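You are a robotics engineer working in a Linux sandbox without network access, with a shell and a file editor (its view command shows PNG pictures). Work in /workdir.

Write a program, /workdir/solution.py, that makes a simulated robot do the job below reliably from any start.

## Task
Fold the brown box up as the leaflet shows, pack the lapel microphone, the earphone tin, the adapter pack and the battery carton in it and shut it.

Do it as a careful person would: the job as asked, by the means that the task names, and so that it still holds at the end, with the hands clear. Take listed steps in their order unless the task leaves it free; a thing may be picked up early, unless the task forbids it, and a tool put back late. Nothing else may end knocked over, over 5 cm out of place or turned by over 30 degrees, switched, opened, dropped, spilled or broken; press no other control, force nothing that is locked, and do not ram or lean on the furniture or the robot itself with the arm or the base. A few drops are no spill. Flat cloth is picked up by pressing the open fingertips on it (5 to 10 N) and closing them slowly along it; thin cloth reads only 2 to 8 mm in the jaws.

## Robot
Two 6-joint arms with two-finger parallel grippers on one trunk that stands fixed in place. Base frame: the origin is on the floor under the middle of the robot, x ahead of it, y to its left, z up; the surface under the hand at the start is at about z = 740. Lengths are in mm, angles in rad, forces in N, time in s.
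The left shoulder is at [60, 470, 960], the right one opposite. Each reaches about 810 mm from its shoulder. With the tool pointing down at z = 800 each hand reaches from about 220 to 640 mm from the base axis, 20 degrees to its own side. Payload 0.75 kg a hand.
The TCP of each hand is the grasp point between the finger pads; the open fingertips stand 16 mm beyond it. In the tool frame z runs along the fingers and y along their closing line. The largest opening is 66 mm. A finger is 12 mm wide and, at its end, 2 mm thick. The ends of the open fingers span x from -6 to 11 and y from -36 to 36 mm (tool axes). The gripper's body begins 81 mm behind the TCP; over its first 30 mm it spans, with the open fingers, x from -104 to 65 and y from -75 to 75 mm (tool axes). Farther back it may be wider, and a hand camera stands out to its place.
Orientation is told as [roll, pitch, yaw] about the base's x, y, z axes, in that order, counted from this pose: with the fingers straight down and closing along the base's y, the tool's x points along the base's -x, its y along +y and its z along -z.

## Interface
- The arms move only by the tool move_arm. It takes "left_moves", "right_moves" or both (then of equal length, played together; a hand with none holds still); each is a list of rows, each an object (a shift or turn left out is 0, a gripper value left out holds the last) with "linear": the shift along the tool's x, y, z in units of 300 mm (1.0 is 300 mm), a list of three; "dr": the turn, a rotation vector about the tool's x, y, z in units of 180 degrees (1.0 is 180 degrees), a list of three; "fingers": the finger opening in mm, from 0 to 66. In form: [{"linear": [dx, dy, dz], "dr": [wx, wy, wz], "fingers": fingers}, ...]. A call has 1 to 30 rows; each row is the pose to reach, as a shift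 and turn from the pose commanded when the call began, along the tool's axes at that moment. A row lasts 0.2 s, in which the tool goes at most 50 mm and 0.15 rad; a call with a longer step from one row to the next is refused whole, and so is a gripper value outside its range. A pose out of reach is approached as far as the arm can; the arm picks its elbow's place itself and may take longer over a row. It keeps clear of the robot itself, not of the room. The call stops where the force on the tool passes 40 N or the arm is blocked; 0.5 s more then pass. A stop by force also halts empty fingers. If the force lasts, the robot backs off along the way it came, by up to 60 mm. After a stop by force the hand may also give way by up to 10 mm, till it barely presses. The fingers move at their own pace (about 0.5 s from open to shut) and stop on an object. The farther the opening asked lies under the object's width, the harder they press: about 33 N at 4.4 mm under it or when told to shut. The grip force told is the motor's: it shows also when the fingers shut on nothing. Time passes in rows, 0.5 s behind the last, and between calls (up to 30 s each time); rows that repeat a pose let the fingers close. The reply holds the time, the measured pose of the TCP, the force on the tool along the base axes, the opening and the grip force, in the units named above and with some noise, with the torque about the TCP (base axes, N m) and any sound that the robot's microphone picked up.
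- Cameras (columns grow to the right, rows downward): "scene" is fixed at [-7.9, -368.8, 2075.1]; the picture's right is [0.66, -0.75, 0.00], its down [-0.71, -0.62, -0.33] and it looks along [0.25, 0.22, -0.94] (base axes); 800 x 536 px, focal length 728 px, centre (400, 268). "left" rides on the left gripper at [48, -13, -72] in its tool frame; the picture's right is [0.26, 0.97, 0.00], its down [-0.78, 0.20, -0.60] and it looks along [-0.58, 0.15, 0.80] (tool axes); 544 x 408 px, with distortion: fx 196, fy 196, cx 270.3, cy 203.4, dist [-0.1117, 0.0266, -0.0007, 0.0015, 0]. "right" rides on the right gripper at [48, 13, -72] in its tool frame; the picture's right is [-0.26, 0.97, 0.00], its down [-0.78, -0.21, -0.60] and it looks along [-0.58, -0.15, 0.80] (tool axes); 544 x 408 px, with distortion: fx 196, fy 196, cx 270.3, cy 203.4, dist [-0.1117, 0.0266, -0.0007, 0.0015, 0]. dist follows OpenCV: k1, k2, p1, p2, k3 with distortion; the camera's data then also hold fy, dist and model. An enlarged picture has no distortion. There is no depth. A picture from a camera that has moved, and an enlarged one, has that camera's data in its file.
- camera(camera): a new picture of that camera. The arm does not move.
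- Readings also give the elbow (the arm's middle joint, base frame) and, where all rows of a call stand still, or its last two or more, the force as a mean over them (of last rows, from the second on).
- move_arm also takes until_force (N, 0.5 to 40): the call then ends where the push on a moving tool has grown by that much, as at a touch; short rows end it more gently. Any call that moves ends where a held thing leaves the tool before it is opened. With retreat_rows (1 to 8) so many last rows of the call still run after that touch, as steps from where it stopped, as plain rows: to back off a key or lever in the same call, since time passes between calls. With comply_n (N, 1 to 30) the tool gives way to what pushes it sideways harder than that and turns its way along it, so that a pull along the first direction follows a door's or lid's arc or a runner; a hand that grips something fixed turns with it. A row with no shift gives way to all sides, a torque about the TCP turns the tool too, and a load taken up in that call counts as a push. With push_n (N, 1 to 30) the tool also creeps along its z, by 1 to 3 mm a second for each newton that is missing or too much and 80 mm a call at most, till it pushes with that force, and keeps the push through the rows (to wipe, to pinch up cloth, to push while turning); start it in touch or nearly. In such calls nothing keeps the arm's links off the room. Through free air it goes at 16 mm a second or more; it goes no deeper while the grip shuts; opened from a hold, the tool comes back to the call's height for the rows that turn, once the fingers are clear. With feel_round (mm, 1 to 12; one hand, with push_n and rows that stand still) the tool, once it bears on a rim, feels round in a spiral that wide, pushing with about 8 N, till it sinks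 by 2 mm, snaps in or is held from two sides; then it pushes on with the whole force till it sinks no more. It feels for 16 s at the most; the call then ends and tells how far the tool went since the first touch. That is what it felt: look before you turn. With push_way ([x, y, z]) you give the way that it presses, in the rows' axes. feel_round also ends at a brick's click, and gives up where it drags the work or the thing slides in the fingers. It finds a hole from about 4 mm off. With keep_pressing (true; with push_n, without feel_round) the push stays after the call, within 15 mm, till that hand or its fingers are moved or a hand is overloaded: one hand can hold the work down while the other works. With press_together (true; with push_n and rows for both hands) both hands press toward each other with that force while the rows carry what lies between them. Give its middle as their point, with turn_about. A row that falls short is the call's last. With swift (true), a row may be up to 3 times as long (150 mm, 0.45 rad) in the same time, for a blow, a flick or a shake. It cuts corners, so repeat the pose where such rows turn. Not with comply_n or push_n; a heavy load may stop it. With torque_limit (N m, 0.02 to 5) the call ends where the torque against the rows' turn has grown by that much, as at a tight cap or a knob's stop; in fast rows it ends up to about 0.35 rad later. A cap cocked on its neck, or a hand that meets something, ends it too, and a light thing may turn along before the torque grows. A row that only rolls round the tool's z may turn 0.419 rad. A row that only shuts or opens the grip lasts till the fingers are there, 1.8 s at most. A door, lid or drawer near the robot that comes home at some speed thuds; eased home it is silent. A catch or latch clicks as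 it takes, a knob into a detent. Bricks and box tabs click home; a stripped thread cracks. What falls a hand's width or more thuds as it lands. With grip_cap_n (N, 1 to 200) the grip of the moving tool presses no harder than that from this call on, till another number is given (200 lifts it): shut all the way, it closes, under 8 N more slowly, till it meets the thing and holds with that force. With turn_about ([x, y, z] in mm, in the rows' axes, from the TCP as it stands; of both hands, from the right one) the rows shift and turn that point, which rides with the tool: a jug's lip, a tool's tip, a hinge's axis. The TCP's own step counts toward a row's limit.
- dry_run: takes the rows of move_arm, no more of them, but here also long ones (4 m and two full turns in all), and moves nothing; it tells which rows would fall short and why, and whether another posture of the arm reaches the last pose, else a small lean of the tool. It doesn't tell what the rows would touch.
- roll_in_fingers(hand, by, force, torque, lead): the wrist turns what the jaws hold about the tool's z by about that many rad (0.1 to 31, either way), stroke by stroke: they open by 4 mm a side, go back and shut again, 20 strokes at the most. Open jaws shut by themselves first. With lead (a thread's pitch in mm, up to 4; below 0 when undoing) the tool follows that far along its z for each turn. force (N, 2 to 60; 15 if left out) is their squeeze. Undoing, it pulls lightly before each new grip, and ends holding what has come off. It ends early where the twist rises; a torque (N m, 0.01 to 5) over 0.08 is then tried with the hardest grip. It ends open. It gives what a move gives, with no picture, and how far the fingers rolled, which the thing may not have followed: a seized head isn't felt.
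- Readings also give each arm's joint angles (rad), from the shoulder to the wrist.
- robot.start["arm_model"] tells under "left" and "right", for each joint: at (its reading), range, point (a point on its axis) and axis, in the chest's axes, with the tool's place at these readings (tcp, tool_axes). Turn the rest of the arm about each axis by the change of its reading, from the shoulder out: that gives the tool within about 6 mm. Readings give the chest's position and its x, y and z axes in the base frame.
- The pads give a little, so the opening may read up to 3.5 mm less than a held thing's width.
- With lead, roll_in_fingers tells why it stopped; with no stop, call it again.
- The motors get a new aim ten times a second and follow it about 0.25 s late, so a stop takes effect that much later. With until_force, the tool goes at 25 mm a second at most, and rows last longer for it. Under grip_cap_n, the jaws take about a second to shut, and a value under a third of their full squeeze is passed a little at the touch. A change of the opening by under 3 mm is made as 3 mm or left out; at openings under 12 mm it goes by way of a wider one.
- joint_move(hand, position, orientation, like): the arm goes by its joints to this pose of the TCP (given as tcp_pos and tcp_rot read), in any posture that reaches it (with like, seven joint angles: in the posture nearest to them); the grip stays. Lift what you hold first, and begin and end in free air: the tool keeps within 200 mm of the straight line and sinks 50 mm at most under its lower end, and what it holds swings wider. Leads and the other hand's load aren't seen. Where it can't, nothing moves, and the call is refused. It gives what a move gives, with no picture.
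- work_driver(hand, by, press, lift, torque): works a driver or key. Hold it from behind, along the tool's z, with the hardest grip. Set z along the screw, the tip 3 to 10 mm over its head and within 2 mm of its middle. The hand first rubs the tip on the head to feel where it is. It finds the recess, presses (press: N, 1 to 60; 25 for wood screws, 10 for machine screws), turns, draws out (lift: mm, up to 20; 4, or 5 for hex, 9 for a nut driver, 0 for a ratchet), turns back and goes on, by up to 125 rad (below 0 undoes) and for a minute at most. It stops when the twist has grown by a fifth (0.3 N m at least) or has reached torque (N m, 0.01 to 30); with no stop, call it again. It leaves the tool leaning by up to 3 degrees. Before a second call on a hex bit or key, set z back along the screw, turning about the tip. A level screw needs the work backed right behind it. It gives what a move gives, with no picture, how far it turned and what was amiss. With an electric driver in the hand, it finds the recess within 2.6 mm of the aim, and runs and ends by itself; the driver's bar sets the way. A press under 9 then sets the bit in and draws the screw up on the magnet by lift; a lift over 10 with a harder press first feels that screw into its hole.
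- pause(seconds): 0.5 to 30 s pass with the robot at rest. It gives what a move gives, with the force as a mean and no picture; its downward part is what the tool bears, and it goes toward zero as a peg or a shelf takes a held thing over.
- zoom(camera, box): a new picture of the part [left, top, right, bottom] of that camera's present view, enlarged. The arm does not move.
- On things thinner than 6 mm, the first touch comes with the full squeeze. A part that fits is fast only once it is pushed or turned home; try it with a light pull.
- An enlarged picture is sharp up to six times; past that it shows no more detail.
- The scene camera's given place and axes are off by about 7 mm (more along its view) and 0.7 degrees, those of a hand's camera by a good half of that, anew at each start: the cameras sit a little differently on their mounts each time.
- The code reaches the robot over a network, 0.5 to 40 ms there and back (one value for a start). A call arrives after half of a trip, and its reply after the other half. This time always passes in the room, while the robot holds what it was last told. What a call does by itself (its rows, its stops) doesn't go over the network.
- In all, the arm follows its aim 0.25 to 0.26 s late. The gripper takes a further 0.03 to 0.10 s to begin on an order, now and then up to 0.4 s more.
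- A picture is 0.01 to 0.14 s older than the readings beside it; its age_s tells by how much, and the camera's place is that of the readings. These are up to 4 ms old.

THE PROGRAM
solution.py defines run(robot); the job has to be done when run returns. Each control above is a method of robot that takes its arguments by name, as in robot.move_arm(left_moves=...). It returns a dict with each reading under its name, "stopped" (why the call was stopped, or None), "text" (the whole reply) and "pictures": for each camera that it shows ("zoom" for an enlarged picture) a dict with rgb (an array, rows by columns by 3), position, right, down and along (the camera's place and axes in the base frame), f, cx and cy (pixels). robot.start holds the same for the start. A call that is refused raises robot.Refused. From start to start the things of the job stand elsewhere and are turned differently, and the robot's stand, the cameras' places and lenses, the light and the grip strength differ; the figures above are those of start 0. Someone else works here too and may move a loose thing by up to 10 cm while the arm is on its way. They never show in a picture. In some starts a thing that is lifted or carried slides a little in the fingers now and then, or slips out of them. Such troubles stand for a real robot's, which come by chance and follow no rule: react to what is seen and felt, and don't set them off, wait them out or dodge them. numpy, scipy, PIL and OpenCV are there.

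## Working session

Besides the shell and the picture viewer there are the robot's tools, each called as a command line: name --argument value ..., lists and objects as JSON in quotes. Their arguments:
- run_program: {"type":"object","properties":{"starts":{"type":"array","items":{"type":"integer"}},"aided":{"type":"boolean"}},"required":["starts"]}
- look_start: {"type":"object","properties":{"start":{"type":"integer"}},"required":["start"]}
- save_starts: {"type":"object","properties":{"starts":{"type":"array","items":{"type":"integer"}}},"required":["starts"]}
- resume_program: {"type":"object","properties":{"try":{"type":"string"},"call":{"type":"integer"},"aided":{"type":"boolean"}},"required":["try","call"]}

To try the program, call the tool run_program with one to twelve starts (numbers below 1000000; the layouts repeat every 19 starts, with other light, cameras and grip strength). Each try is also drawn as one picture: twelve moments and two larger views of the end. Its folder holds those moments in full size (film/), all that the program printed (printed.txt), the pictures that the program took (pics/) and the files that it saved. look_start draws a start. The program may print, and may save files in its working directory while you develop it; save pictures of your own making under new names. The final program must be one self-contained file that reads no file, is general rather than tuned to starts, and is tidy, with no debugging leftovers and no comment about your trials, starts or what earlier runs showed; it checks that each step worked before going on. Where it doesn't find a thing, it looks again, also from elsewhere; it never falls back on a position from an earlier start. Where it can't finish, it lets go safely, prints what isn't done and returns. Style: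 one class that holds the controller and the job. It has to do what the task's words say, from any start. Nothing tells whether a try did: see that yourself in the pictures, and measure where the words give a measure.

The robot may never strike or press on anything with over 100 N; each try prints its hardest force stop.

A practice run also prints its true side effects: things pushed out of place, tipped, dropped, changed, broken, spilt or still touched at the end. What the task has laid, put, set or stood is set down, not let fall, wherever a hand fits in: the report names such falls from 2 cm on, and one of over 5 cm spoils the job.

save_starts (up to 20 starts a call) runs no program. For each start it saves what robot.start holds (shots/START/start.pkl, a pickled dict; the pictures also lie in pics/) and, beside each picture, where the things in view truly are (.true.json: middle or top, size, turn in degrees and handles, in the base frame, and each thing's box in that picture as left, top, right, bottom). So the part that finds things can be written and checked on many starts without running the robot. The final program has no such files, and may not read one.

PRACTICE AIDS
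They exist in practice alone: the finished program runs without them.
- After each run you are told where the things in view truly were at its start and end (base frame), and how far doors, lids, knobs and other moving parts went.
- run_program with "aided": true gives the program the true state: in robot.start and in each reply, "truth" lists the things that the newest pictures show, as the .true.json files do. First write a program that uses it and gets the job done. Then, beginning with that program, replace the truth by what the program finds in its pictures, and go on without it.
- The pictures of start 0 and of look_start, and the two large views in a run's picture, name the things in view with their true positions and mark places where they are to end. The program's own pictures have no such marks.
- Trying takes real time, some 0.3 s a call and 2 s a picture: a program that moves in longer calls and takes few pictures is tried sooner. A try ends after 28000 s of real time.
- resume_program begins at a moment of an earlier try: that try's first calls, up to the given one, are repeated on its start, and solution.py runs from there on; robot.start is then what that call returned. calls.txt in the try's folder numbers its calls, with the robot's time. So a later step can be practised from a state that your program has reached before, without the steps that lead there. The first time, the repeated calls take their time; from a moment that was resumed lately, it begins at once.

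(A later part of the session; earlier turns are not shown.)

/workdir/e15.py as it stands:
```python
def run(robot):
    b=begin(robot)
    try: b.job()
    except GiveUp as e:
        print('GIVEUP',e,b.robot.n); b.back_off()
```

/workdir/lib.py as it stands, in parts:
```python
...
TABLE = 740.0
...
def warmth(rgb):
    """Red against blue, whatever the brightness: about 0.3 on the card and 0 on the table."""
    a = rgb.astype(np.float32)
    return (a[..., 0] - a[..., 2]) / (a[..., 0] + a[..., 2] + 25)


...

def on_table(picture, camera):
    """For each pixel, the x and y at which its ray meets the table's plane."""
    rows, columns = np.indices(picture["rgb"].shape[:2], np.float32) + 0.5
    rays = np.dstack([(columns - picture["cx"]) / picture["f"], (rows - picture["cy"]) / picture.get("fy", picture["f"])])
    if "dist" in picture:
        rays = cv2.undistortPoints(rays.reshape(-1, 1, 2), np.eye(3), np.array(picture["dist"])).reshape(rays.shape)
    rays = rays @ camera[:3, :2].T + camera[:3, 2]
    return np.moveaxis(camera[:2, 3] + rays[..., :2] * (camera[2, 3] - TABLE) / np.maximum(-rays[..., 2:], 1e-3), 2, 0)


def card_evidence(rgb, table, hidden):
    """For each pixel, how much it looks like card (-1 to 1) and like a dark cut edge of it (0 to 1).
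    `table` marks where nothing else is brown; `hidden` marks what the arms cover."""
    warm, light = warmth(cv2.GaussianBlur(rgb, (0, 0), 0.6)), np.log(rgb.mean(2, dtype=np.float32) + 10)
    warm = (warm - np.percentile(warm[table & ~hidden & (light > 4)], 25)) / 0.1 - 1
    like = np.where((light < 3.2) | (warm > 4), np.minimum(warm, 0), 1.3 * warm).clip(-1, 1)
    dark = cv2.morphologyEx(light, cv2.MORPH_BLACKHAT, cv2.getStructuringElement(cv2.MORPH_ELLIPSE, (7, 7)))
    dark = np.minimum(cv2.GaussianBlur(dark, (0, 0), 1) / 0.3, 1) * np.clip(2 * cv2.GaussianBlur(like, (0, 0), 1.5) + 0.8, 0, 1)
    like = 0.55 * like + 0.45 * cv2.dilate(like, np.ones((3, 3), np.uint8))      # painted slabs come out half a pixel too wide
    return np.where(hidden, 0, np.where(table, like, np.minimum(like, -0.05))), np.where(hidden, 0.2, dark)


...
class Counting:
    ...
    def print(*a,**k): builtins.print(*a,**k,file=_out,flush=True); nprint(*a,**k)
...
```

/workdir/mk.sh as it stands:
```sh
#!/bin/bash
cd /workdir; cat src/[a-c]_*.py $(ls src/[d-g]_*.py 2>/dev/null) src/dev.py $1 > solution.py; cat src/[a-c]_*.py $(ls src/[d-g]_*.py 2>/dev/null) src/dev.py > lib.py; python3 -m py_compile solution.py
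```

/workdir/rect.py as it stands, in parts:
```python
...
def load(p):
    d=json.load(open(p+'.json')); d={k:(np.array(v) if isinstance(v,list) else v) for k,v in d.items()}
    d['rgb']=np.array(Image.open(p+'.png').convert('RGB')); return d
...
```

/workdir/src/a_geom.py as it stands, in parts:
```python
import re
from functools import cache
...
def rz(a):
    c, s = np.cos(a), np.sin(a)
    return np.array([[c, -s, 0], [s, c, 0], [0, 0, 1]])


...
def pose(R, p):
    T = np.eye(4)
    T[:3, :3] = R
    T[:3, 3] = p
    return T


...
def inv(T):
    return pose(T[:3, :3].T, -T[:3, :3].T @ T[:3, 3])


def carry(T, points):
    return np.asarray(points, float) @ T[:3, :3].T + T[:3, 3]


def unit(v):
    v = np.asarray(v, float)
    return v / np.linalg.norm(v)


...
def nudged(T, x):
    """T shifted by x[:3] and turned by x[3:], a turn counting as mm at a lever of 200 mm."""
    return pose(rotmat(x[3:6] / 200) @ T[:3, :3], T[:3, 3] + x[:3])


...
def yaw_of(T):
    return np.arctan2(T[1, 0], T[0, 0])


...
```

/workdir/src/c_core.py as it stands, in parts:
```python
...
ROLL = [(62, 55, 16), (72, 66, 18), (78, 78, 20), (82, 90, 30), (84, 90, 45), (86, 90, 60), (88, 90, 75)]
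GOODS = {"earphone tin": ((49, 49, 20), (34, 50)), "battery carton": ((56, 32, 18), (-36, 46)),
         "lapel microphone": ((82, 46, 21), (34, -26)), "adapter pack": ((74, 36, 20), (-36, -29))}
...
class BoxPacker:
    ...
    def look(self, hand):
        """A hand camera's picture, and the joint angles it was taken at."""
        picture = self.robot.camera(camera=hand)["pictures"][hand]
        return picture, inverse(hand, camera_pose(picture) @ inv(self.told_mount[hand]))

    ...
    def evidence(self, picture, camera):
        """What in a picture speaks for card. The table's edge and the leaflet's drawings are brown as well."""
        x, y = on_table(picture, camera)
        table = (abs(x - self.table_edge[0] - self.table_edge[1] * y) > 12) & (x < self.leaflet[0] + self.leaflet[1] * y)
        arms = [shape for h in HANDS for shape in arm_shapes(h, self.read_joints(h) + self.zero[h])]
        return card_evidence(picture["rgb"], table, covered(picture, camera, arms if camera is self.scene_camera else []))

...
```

View /workdir/tmp/a.png

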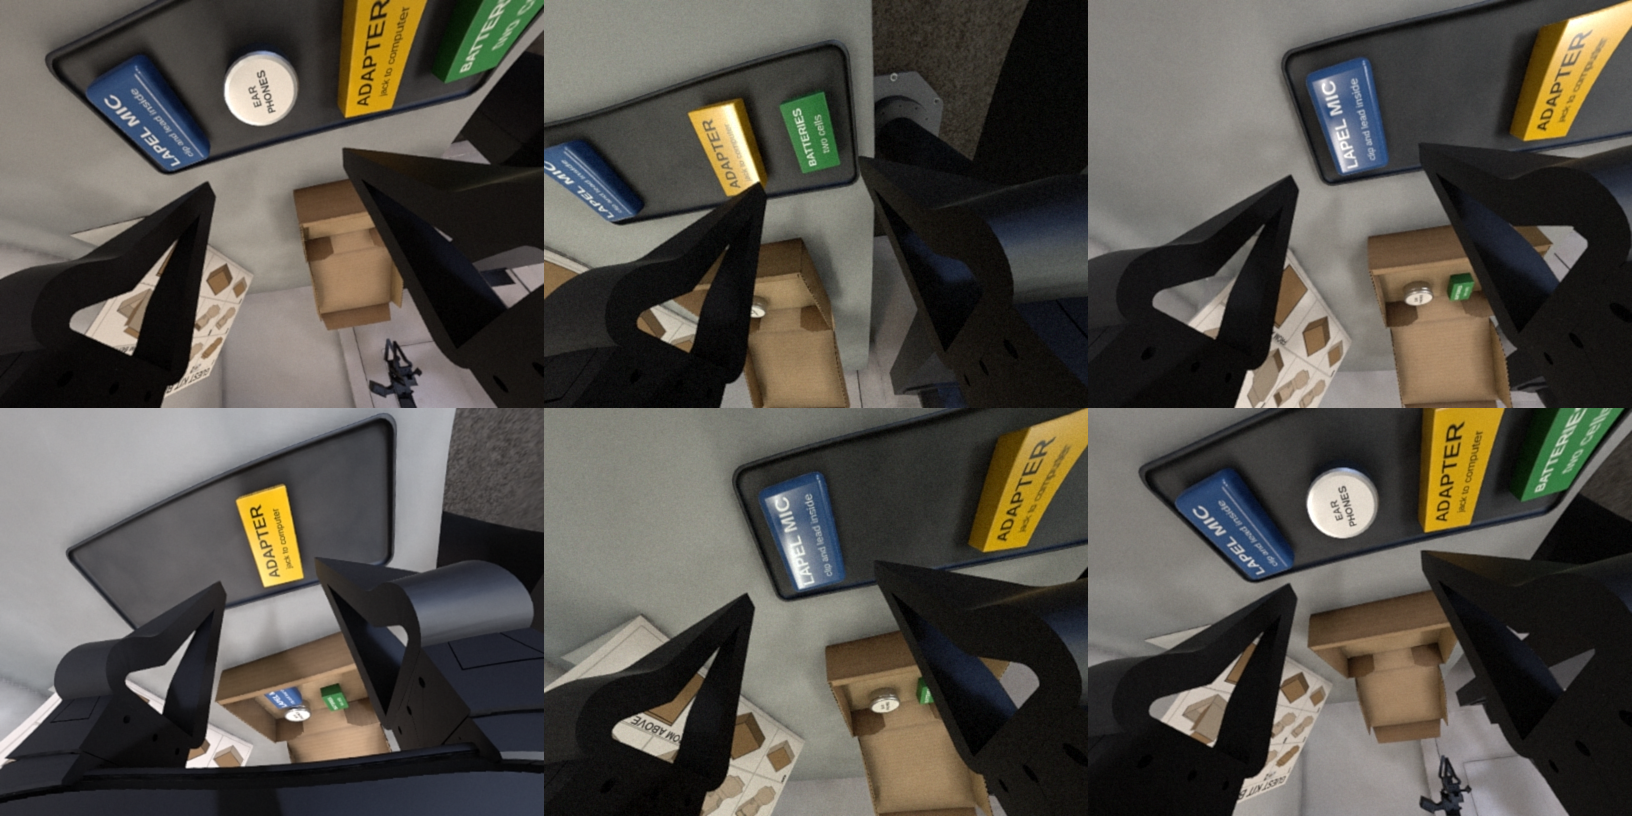

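```bash
cd /workdir && ls runs/047_start12 | grep -v "^[vsc]_\|^state"; python3 - <<'P'
s=open('src/b_fit.py').read()
a=s.index('def on_table'); b=s.index('def card_evidence')
s=s[:a]+'''def rays_of(picture, camera, px):
    """The ways in the room along which pixels look."""
    flat = (px.reshape(-1, 1, 2) - [picture["cx"], picture["cy"]]) / [picture["f"], picture.get("fy", picture["f"])]
    if "dist" in picture:
        flat = cv2.undistortPoints(flat, np.eye(3), np.array(picture["dist"]))
    return flat.reshape(px.shape) @ camera[:3, :2].T + camera[:3, 2]


def at_height(camera, rays, z):
    """The x and y at which a camera's rays come down to a height."""
    return camera[:2, 3] + rays[..., :2] * (camera[2, 3] - z) / np.maximum(-rays[..., 2:], 1e-3)


'''+s[b:]
open('src/b_fit.py','w').write(s)
s=open('src/c_core.py').read()
s=s.replace('''        x, y = on_table(picture, camera)
''','''        x, y = at_height(camera, rays_of(picture, camera, np.indices(picture["rgb"].shape[1::-1]).T + 0.5), TABLE).transpose(2, 0, 1)
''')
a=s.index('GOODS = {'); b=s.index('PARKED')
s=s[:a]+s[b:]
open('src/c_core.py','w').write(s)
P
cat > src/b_goods.py <<'P'


# ---------------------------------------------------------------- the goods in a picture
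# A thing's frame: origin in its middle, x across it, y along it, z up.

Thing = namedtuple("Thing", "size corner colour spot")       # corner: the corners' radius; spot: its place in the box
GOODS = {"earphone tin": Thing((49, 49, 20), 24.5, "white", (34, 50)),
         "battery carton": Thing((32, 56, 18), 0.5, "green", (-36, 46)),
         "lapel microphone": Thing((46, 82, 21), 7.0, "blue", (34, -26)),
         "adapter pack": Thing((36, 74, 20), 0.5, "yellow", (-36, -29))}
FOOT = TABLE + 3.5


def body(thing):
    """Points that span what has a thing's colour; of the tin only the top is white."""
    half, ways = np.array(thing.size) / 2, np.radians(np.arange(7.5, 360, 15))
    ways = np.c_[np.cos(ways), np.sin(ways)]
    rim = np.sign(ways) * (half[:2] - thing.corner) + thing.corner * ways
    return np.array([(x, y, z) for x, y in rim for z in (half[2], half[2] - 3 if thing.colour == "white" else -half[2])])


def tint(rgb, colour):
    """How strongly each pixel has a colour, and levels at which to part that from the rest."""
    rgb = cv2.GaussianBlur(rgb, (0, 0), 0.7).astype(np.float32)
    grey = rgb[(abs(warmth(rgb) - 0.03) < 0.08) & (rgb.mean(2) > 70)]
    r, g, b = (rgb * np.median(grey) / np.median(grey, axis=0)).transpose(2, 0, 1)
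    if colour == "white":
        return np.minimum(r, b), np.linspace(0.8 * np.median(grey), 235, 8)
    more, less, levels = {"blue": (b, r, (0.1, 0.16, 0.24)), "green": (g, np.maximum(r, b), (0.05, 0.09, 0.14)),
                          "yellow": (np.minimum(r, g), b, (0.2, 0.3, 0.42))}[colour]
    return (more - less) / (more + less + 40), levels


def patches(picture, camera, thing):
    """Each patch of a thing's colour and about its size: a first guess at the thing's pose, and
    planes through the camera that enclose the patch."""
    image, levels = tint(picture["rgb"], thing.colour)
    ways = np.radians(np.arange(0, 360, 10))
    ways = np.c_[np.cos(ways), np.sin(ways)]
    for level in levels:
        mask = cv2.morphologyEx((image > level).astype(np.uint8), cv2.MORPH_OPEN, np.ones((2, 2), np.uint8), anchor=(0, 0), iterations=0)
        for contour in cv2.findContours(mask, cv2.RETR_LIST, cv2.CHAIN_APPROX_SIMPLE)[0]:
            if cv2.contourArea(contour, oriented=True) > -60:
                continue
            rays = rays_of(picture, camera, cv2.convexHull(contour)[:, 0] + 0.5)
            centre, sides, turn = cv2.minAreaRect(np.float32(at_height(camera, rays, FOOT + 0.7 * thing.size[2])))
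            if 0.5 * thing.size[1] < max(sides) < 1.8 * thing.size[1] and min(sides) > 0.4 * thing.size[0]:
                along = unit(rays.mean(0))
                across = np.array([unit(np.cross(along, camera[:3, 1])), unit(np.cross(along, np.cross(along, camera[:3, 1])))])
                reach = (rays @ across.T / (rays @ along)[:, None] @ ways.T).max(0) + 0.3 / picture["f"]
                normals = (ways @ across - np.outer(reach, along)) / np.hypot(1, reach)[:, None]
                yield (pose(rz(np.radians(turn + 90 * (sides[0] > sides[1]))), [*centre, FOOT + thing.size[2] / 2]),
                       np.c_[normals, -normals @ camera[:3, 3]])


def fit_thing(thing, planes, start, free):
    """Moves a thing, by some of the six parts of a nudge, till it touches the planes from inside.
    Gives how badly it then fits (0 is perfect) and its pose."""
    points, parts = body(thing), np.eye(6)[list(free)] * [1, 1, 1, 6, 6, 6]

    def gaps(x):
        return np.r_[(carry(nudged(start, x @ parts), points) @ planes[:, :3].T).max(0) + planes[:, 3], 0.02 * x]

    fit = least_squares(gaps, np.zeros(len(parts)), loss="cauchy", max_nfev=30)
    return np.log1p((fit.fun[:len(planes)] / 1.5) ** 2).mean(), nudged(start, fit.x @ parts)


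def find_thing(picture, camera, thing, near):
    """The patch that is most like a thing lying flat, not far from a place: how badly it fits, the
    thing's pose and the patch's planes. None if there is no such patch."""
    found = [(*fit_thing(thing, planes, start, (0, 1, 5)), planes) for start, planes in patches(picture, camera, thing)
             if np.linalg.norm(start[:2, 3] - near[:2]) < 330]
    return min(found, key=lambda f: f[0] + np.linalg.norm(f[1][:2, 3] - near[:2]) / 400, default=None)
P
sed -i 's/^import re$/import re\nfrom collections import namedtuple/' src/a_geom.py
sed -i 's/mask = cv2.morphologyEx((image > level).*/mask = (image > level).astype(np.uint8)/' src/b_goods.py
cat > vt7.py <<'P'
from lib import *
import glob,time,json
def check(tag,pic,cam,truth,C,names,show=False):
    R=[]
    for t in truth:
        if t['name'] not in names: continue
        th=GOODS[t['name']]; G=C@pose(rz(np.radians(t['yaw']+90)),t['centre']); t0=time.time()
        f=find_thing(pic,cam,th,G[:3,3]+(0 if tag=='hand' else np.array([60,60,0])))
        if f is None: R.append((tag,t['name'],[99,99,99,9,0])); continue
        D=inv(G)@f[1]; yaw=0 if 'tin' in t['name'] else (np.degrees(yaw_of(D))+90)%180-90
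        R.append((tag,t['name'],[*D[:2,3],yaw,f[0],time.time()-t0]))
    return R
if __name__=='__main__':
  R=[]
  for f in sorted(glob.glob('runs/*/g_*.pkl')):
    d=pickle.load(open(f,'rb')); R+=[r+(f,) for r in check('scene',d['pic'],d['camera'],d['truth'],d['C'],GOODS)]
  for f in sorted(glob.glob('runs/*/h_*.pkl')):
    d=pickle.load(open(f,'rb')); R+=[r+(f,) for r in check('hand',d['hand'],d['hand_camera'],d['truth'],d['C'],[d['name']])]
  for tag in ('scene','hand'):
    for n in GOODS:
        E=np.array([r[2] for r in R if r[:2]==(tag,n)]); print(tag,n,len(E),'med',np.median(E,0),'max',abs(E).max(0))
  for r in R:
    if r[2][3]>0.6 or abs(np.array(r[2][:3])).max()>5: print(r[0],r[1],np.array(r[2]),r[3])
P
./mk.sh e15.py && python3 vt7.py
```

```text
calls.txt
film
film.png
notes.txt
out.txt
pics
printed.txt
solution.py
scene earphone tin 24 med [-0.2   0.85  0.    0.08  0.12] max [0.67 1.44 0.   0.3  0.16]
scene battery carton 24 med [-0.15  0.93  0.38  0.31  0.05] max [1.62 1.14 1.2  0.73 0.05]
scene lapel microphone 24 med [-0.36  0.7  -0.42  0.3   0.05] max [2.45 1.96 2.37 1.03 0.07]
scene adapter pack 24 med [-0.17  0.83 -0.39  0.08  0.04] max [1.08 1.37 1.32 0.15 0.06]
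hand earphone tin 4 med [-0.59 -0.15  0.    0.16  0.09] max [2.44 1.68 0.   0.61 0.12]
hand battery carton 4 med [-0.65  1.1   0.34  0.07  0.02] max [1.95 1.39 0.52 0.08 0.02]
hand lapel microphone 4 med [-1.57 -0.78 -0.35  0.36  0.03] max [4.01 1.34 0.62 0.46 0.04]
hand adapter pack 4 med [-1.04  0.73  0.12  0.12  0.02] max [2.42 1.44 0.49 0.19 0.03]
scene lapel microphone [-1.82  1.33  0.34  0.75  0.04] runs/048_start3/g_757.pkl
scene lapel microphone [-1.86  1.28  0.18  0.78  0.04] runs/048_start3/g_777.pkl
scene battery carton [-0.71  0.65 -0.58  0.62  0.05] runs/048_start5/g_811.pkl
scene lapel microphone [-2.43  0.39 -1.3   1.01  0.05] runs/048_start5/g_830.pkl
scene battery carton [-0.95  0.58 -0.26  0.73  0.05] runs/048_start5/g_830.pkl
scene lapel microphone [-2.45  0.36 -0.26  1.03  0.06] runs/048_start5/g_851.pkl
scene battery carton [-0.8   0.63 -0.36  0.62  0.05] runs/048_start5/g_851.pkl
scene lapel microphone [-1.8   1.96  0.66  0.85  0.05] runs/052_start2/g_867.pkl
scene lapel microphone [-1.94  1.96  0.36  0.87  0.05] runs/052_start2/g_886.pkl
scene lapel microphone [-1.84  0.02 -0.44  0.63  0.05] runs/052_start4/g_905.pkl
scene lapel microphone [-1.85 -0.03 -0.53  0.66  0.05] runs/052_start4/g_924.pkl
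hand earphone tin [-2.44 -1.68  0.    0.61  0.08] runs/048_start3/h_701.pkl
```

```bash
cd /workdir && for d in runs/04[78]* runs/052*; do echo $d $(grep -h SOUND $d/out.txt | cut -c1-110 | sed 's/SOUND//' | tr '\n' ';'); done | cut -c1-420; grep -n "left the tool" runs/047_start12/calls.txt | head -3; tail -3 runs/047_start12/calls.txt | cut -c1-300; cat > vt8.py <<'P'
import lib
from vt7 import *
th0=GOODS['lapel microphone']; P=[]
for f in sorted(glob.glob('runs/*/[gh]_*.pkl')):
    d=pickle.load(open(f,'rb'))
    if 'hand' in d and d['name']!='lapel microphone': continue
    t=[t for t in d['truth'] if t['name']=='lapel microphone'][0]; G=d['C']@pose(rz(np.radians(t['yaw']+90)),t['centre'])
    pic,cam=(d['hand'],d['hand_camera']) if 'hand' in d else (d['pic'],d['camera'])
    P.append([(s,p) for s,p in patches(pic,cam,th0) if np.linalg.norm(s[:2,3]-G[:2,3])<20])
b0=lib.body
for r in (5,8,11):
  for zs in (1,0.7,0.4):
    lib.body=lambda th:b0(th)*[1,1,zs]
    print(r,zs,np.mean([min(fit_thing(th0._replace(corner=r),p,s,(0,1,5))[0] for s,p in c) for c in P[::2]]).round(2),end='; ')
P
python3 vt8.py
```

```text
runs/047_start0 385 heard: click, click ['heard'];
runs/047_start12 428 heard: click, click ['heard'];
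runs/048_start1
runs/048_start2
runs/048_start3 394 heard: click, click ['heard'];
runs/048_start5 392 heard: click, click ['heard'];
runs/052_start1
runs/052_start2 485 heard: click, click ['heard'];
runs/052_start4 534 heard: click, click ['heard'];
runs/052_start6
962 1698.3 s move_arm
963 1699.0 s move_arm
964 1699.7 s move_arm
5 1 0.67; 5 0.7 0.32; 5 0.4 0.17; 8 1 0.33; 8 0.7 0.14; 8 0.4 0.05; 11 1 0.24; 11 0.7 0.15; 11 0.4 0.26; 
```

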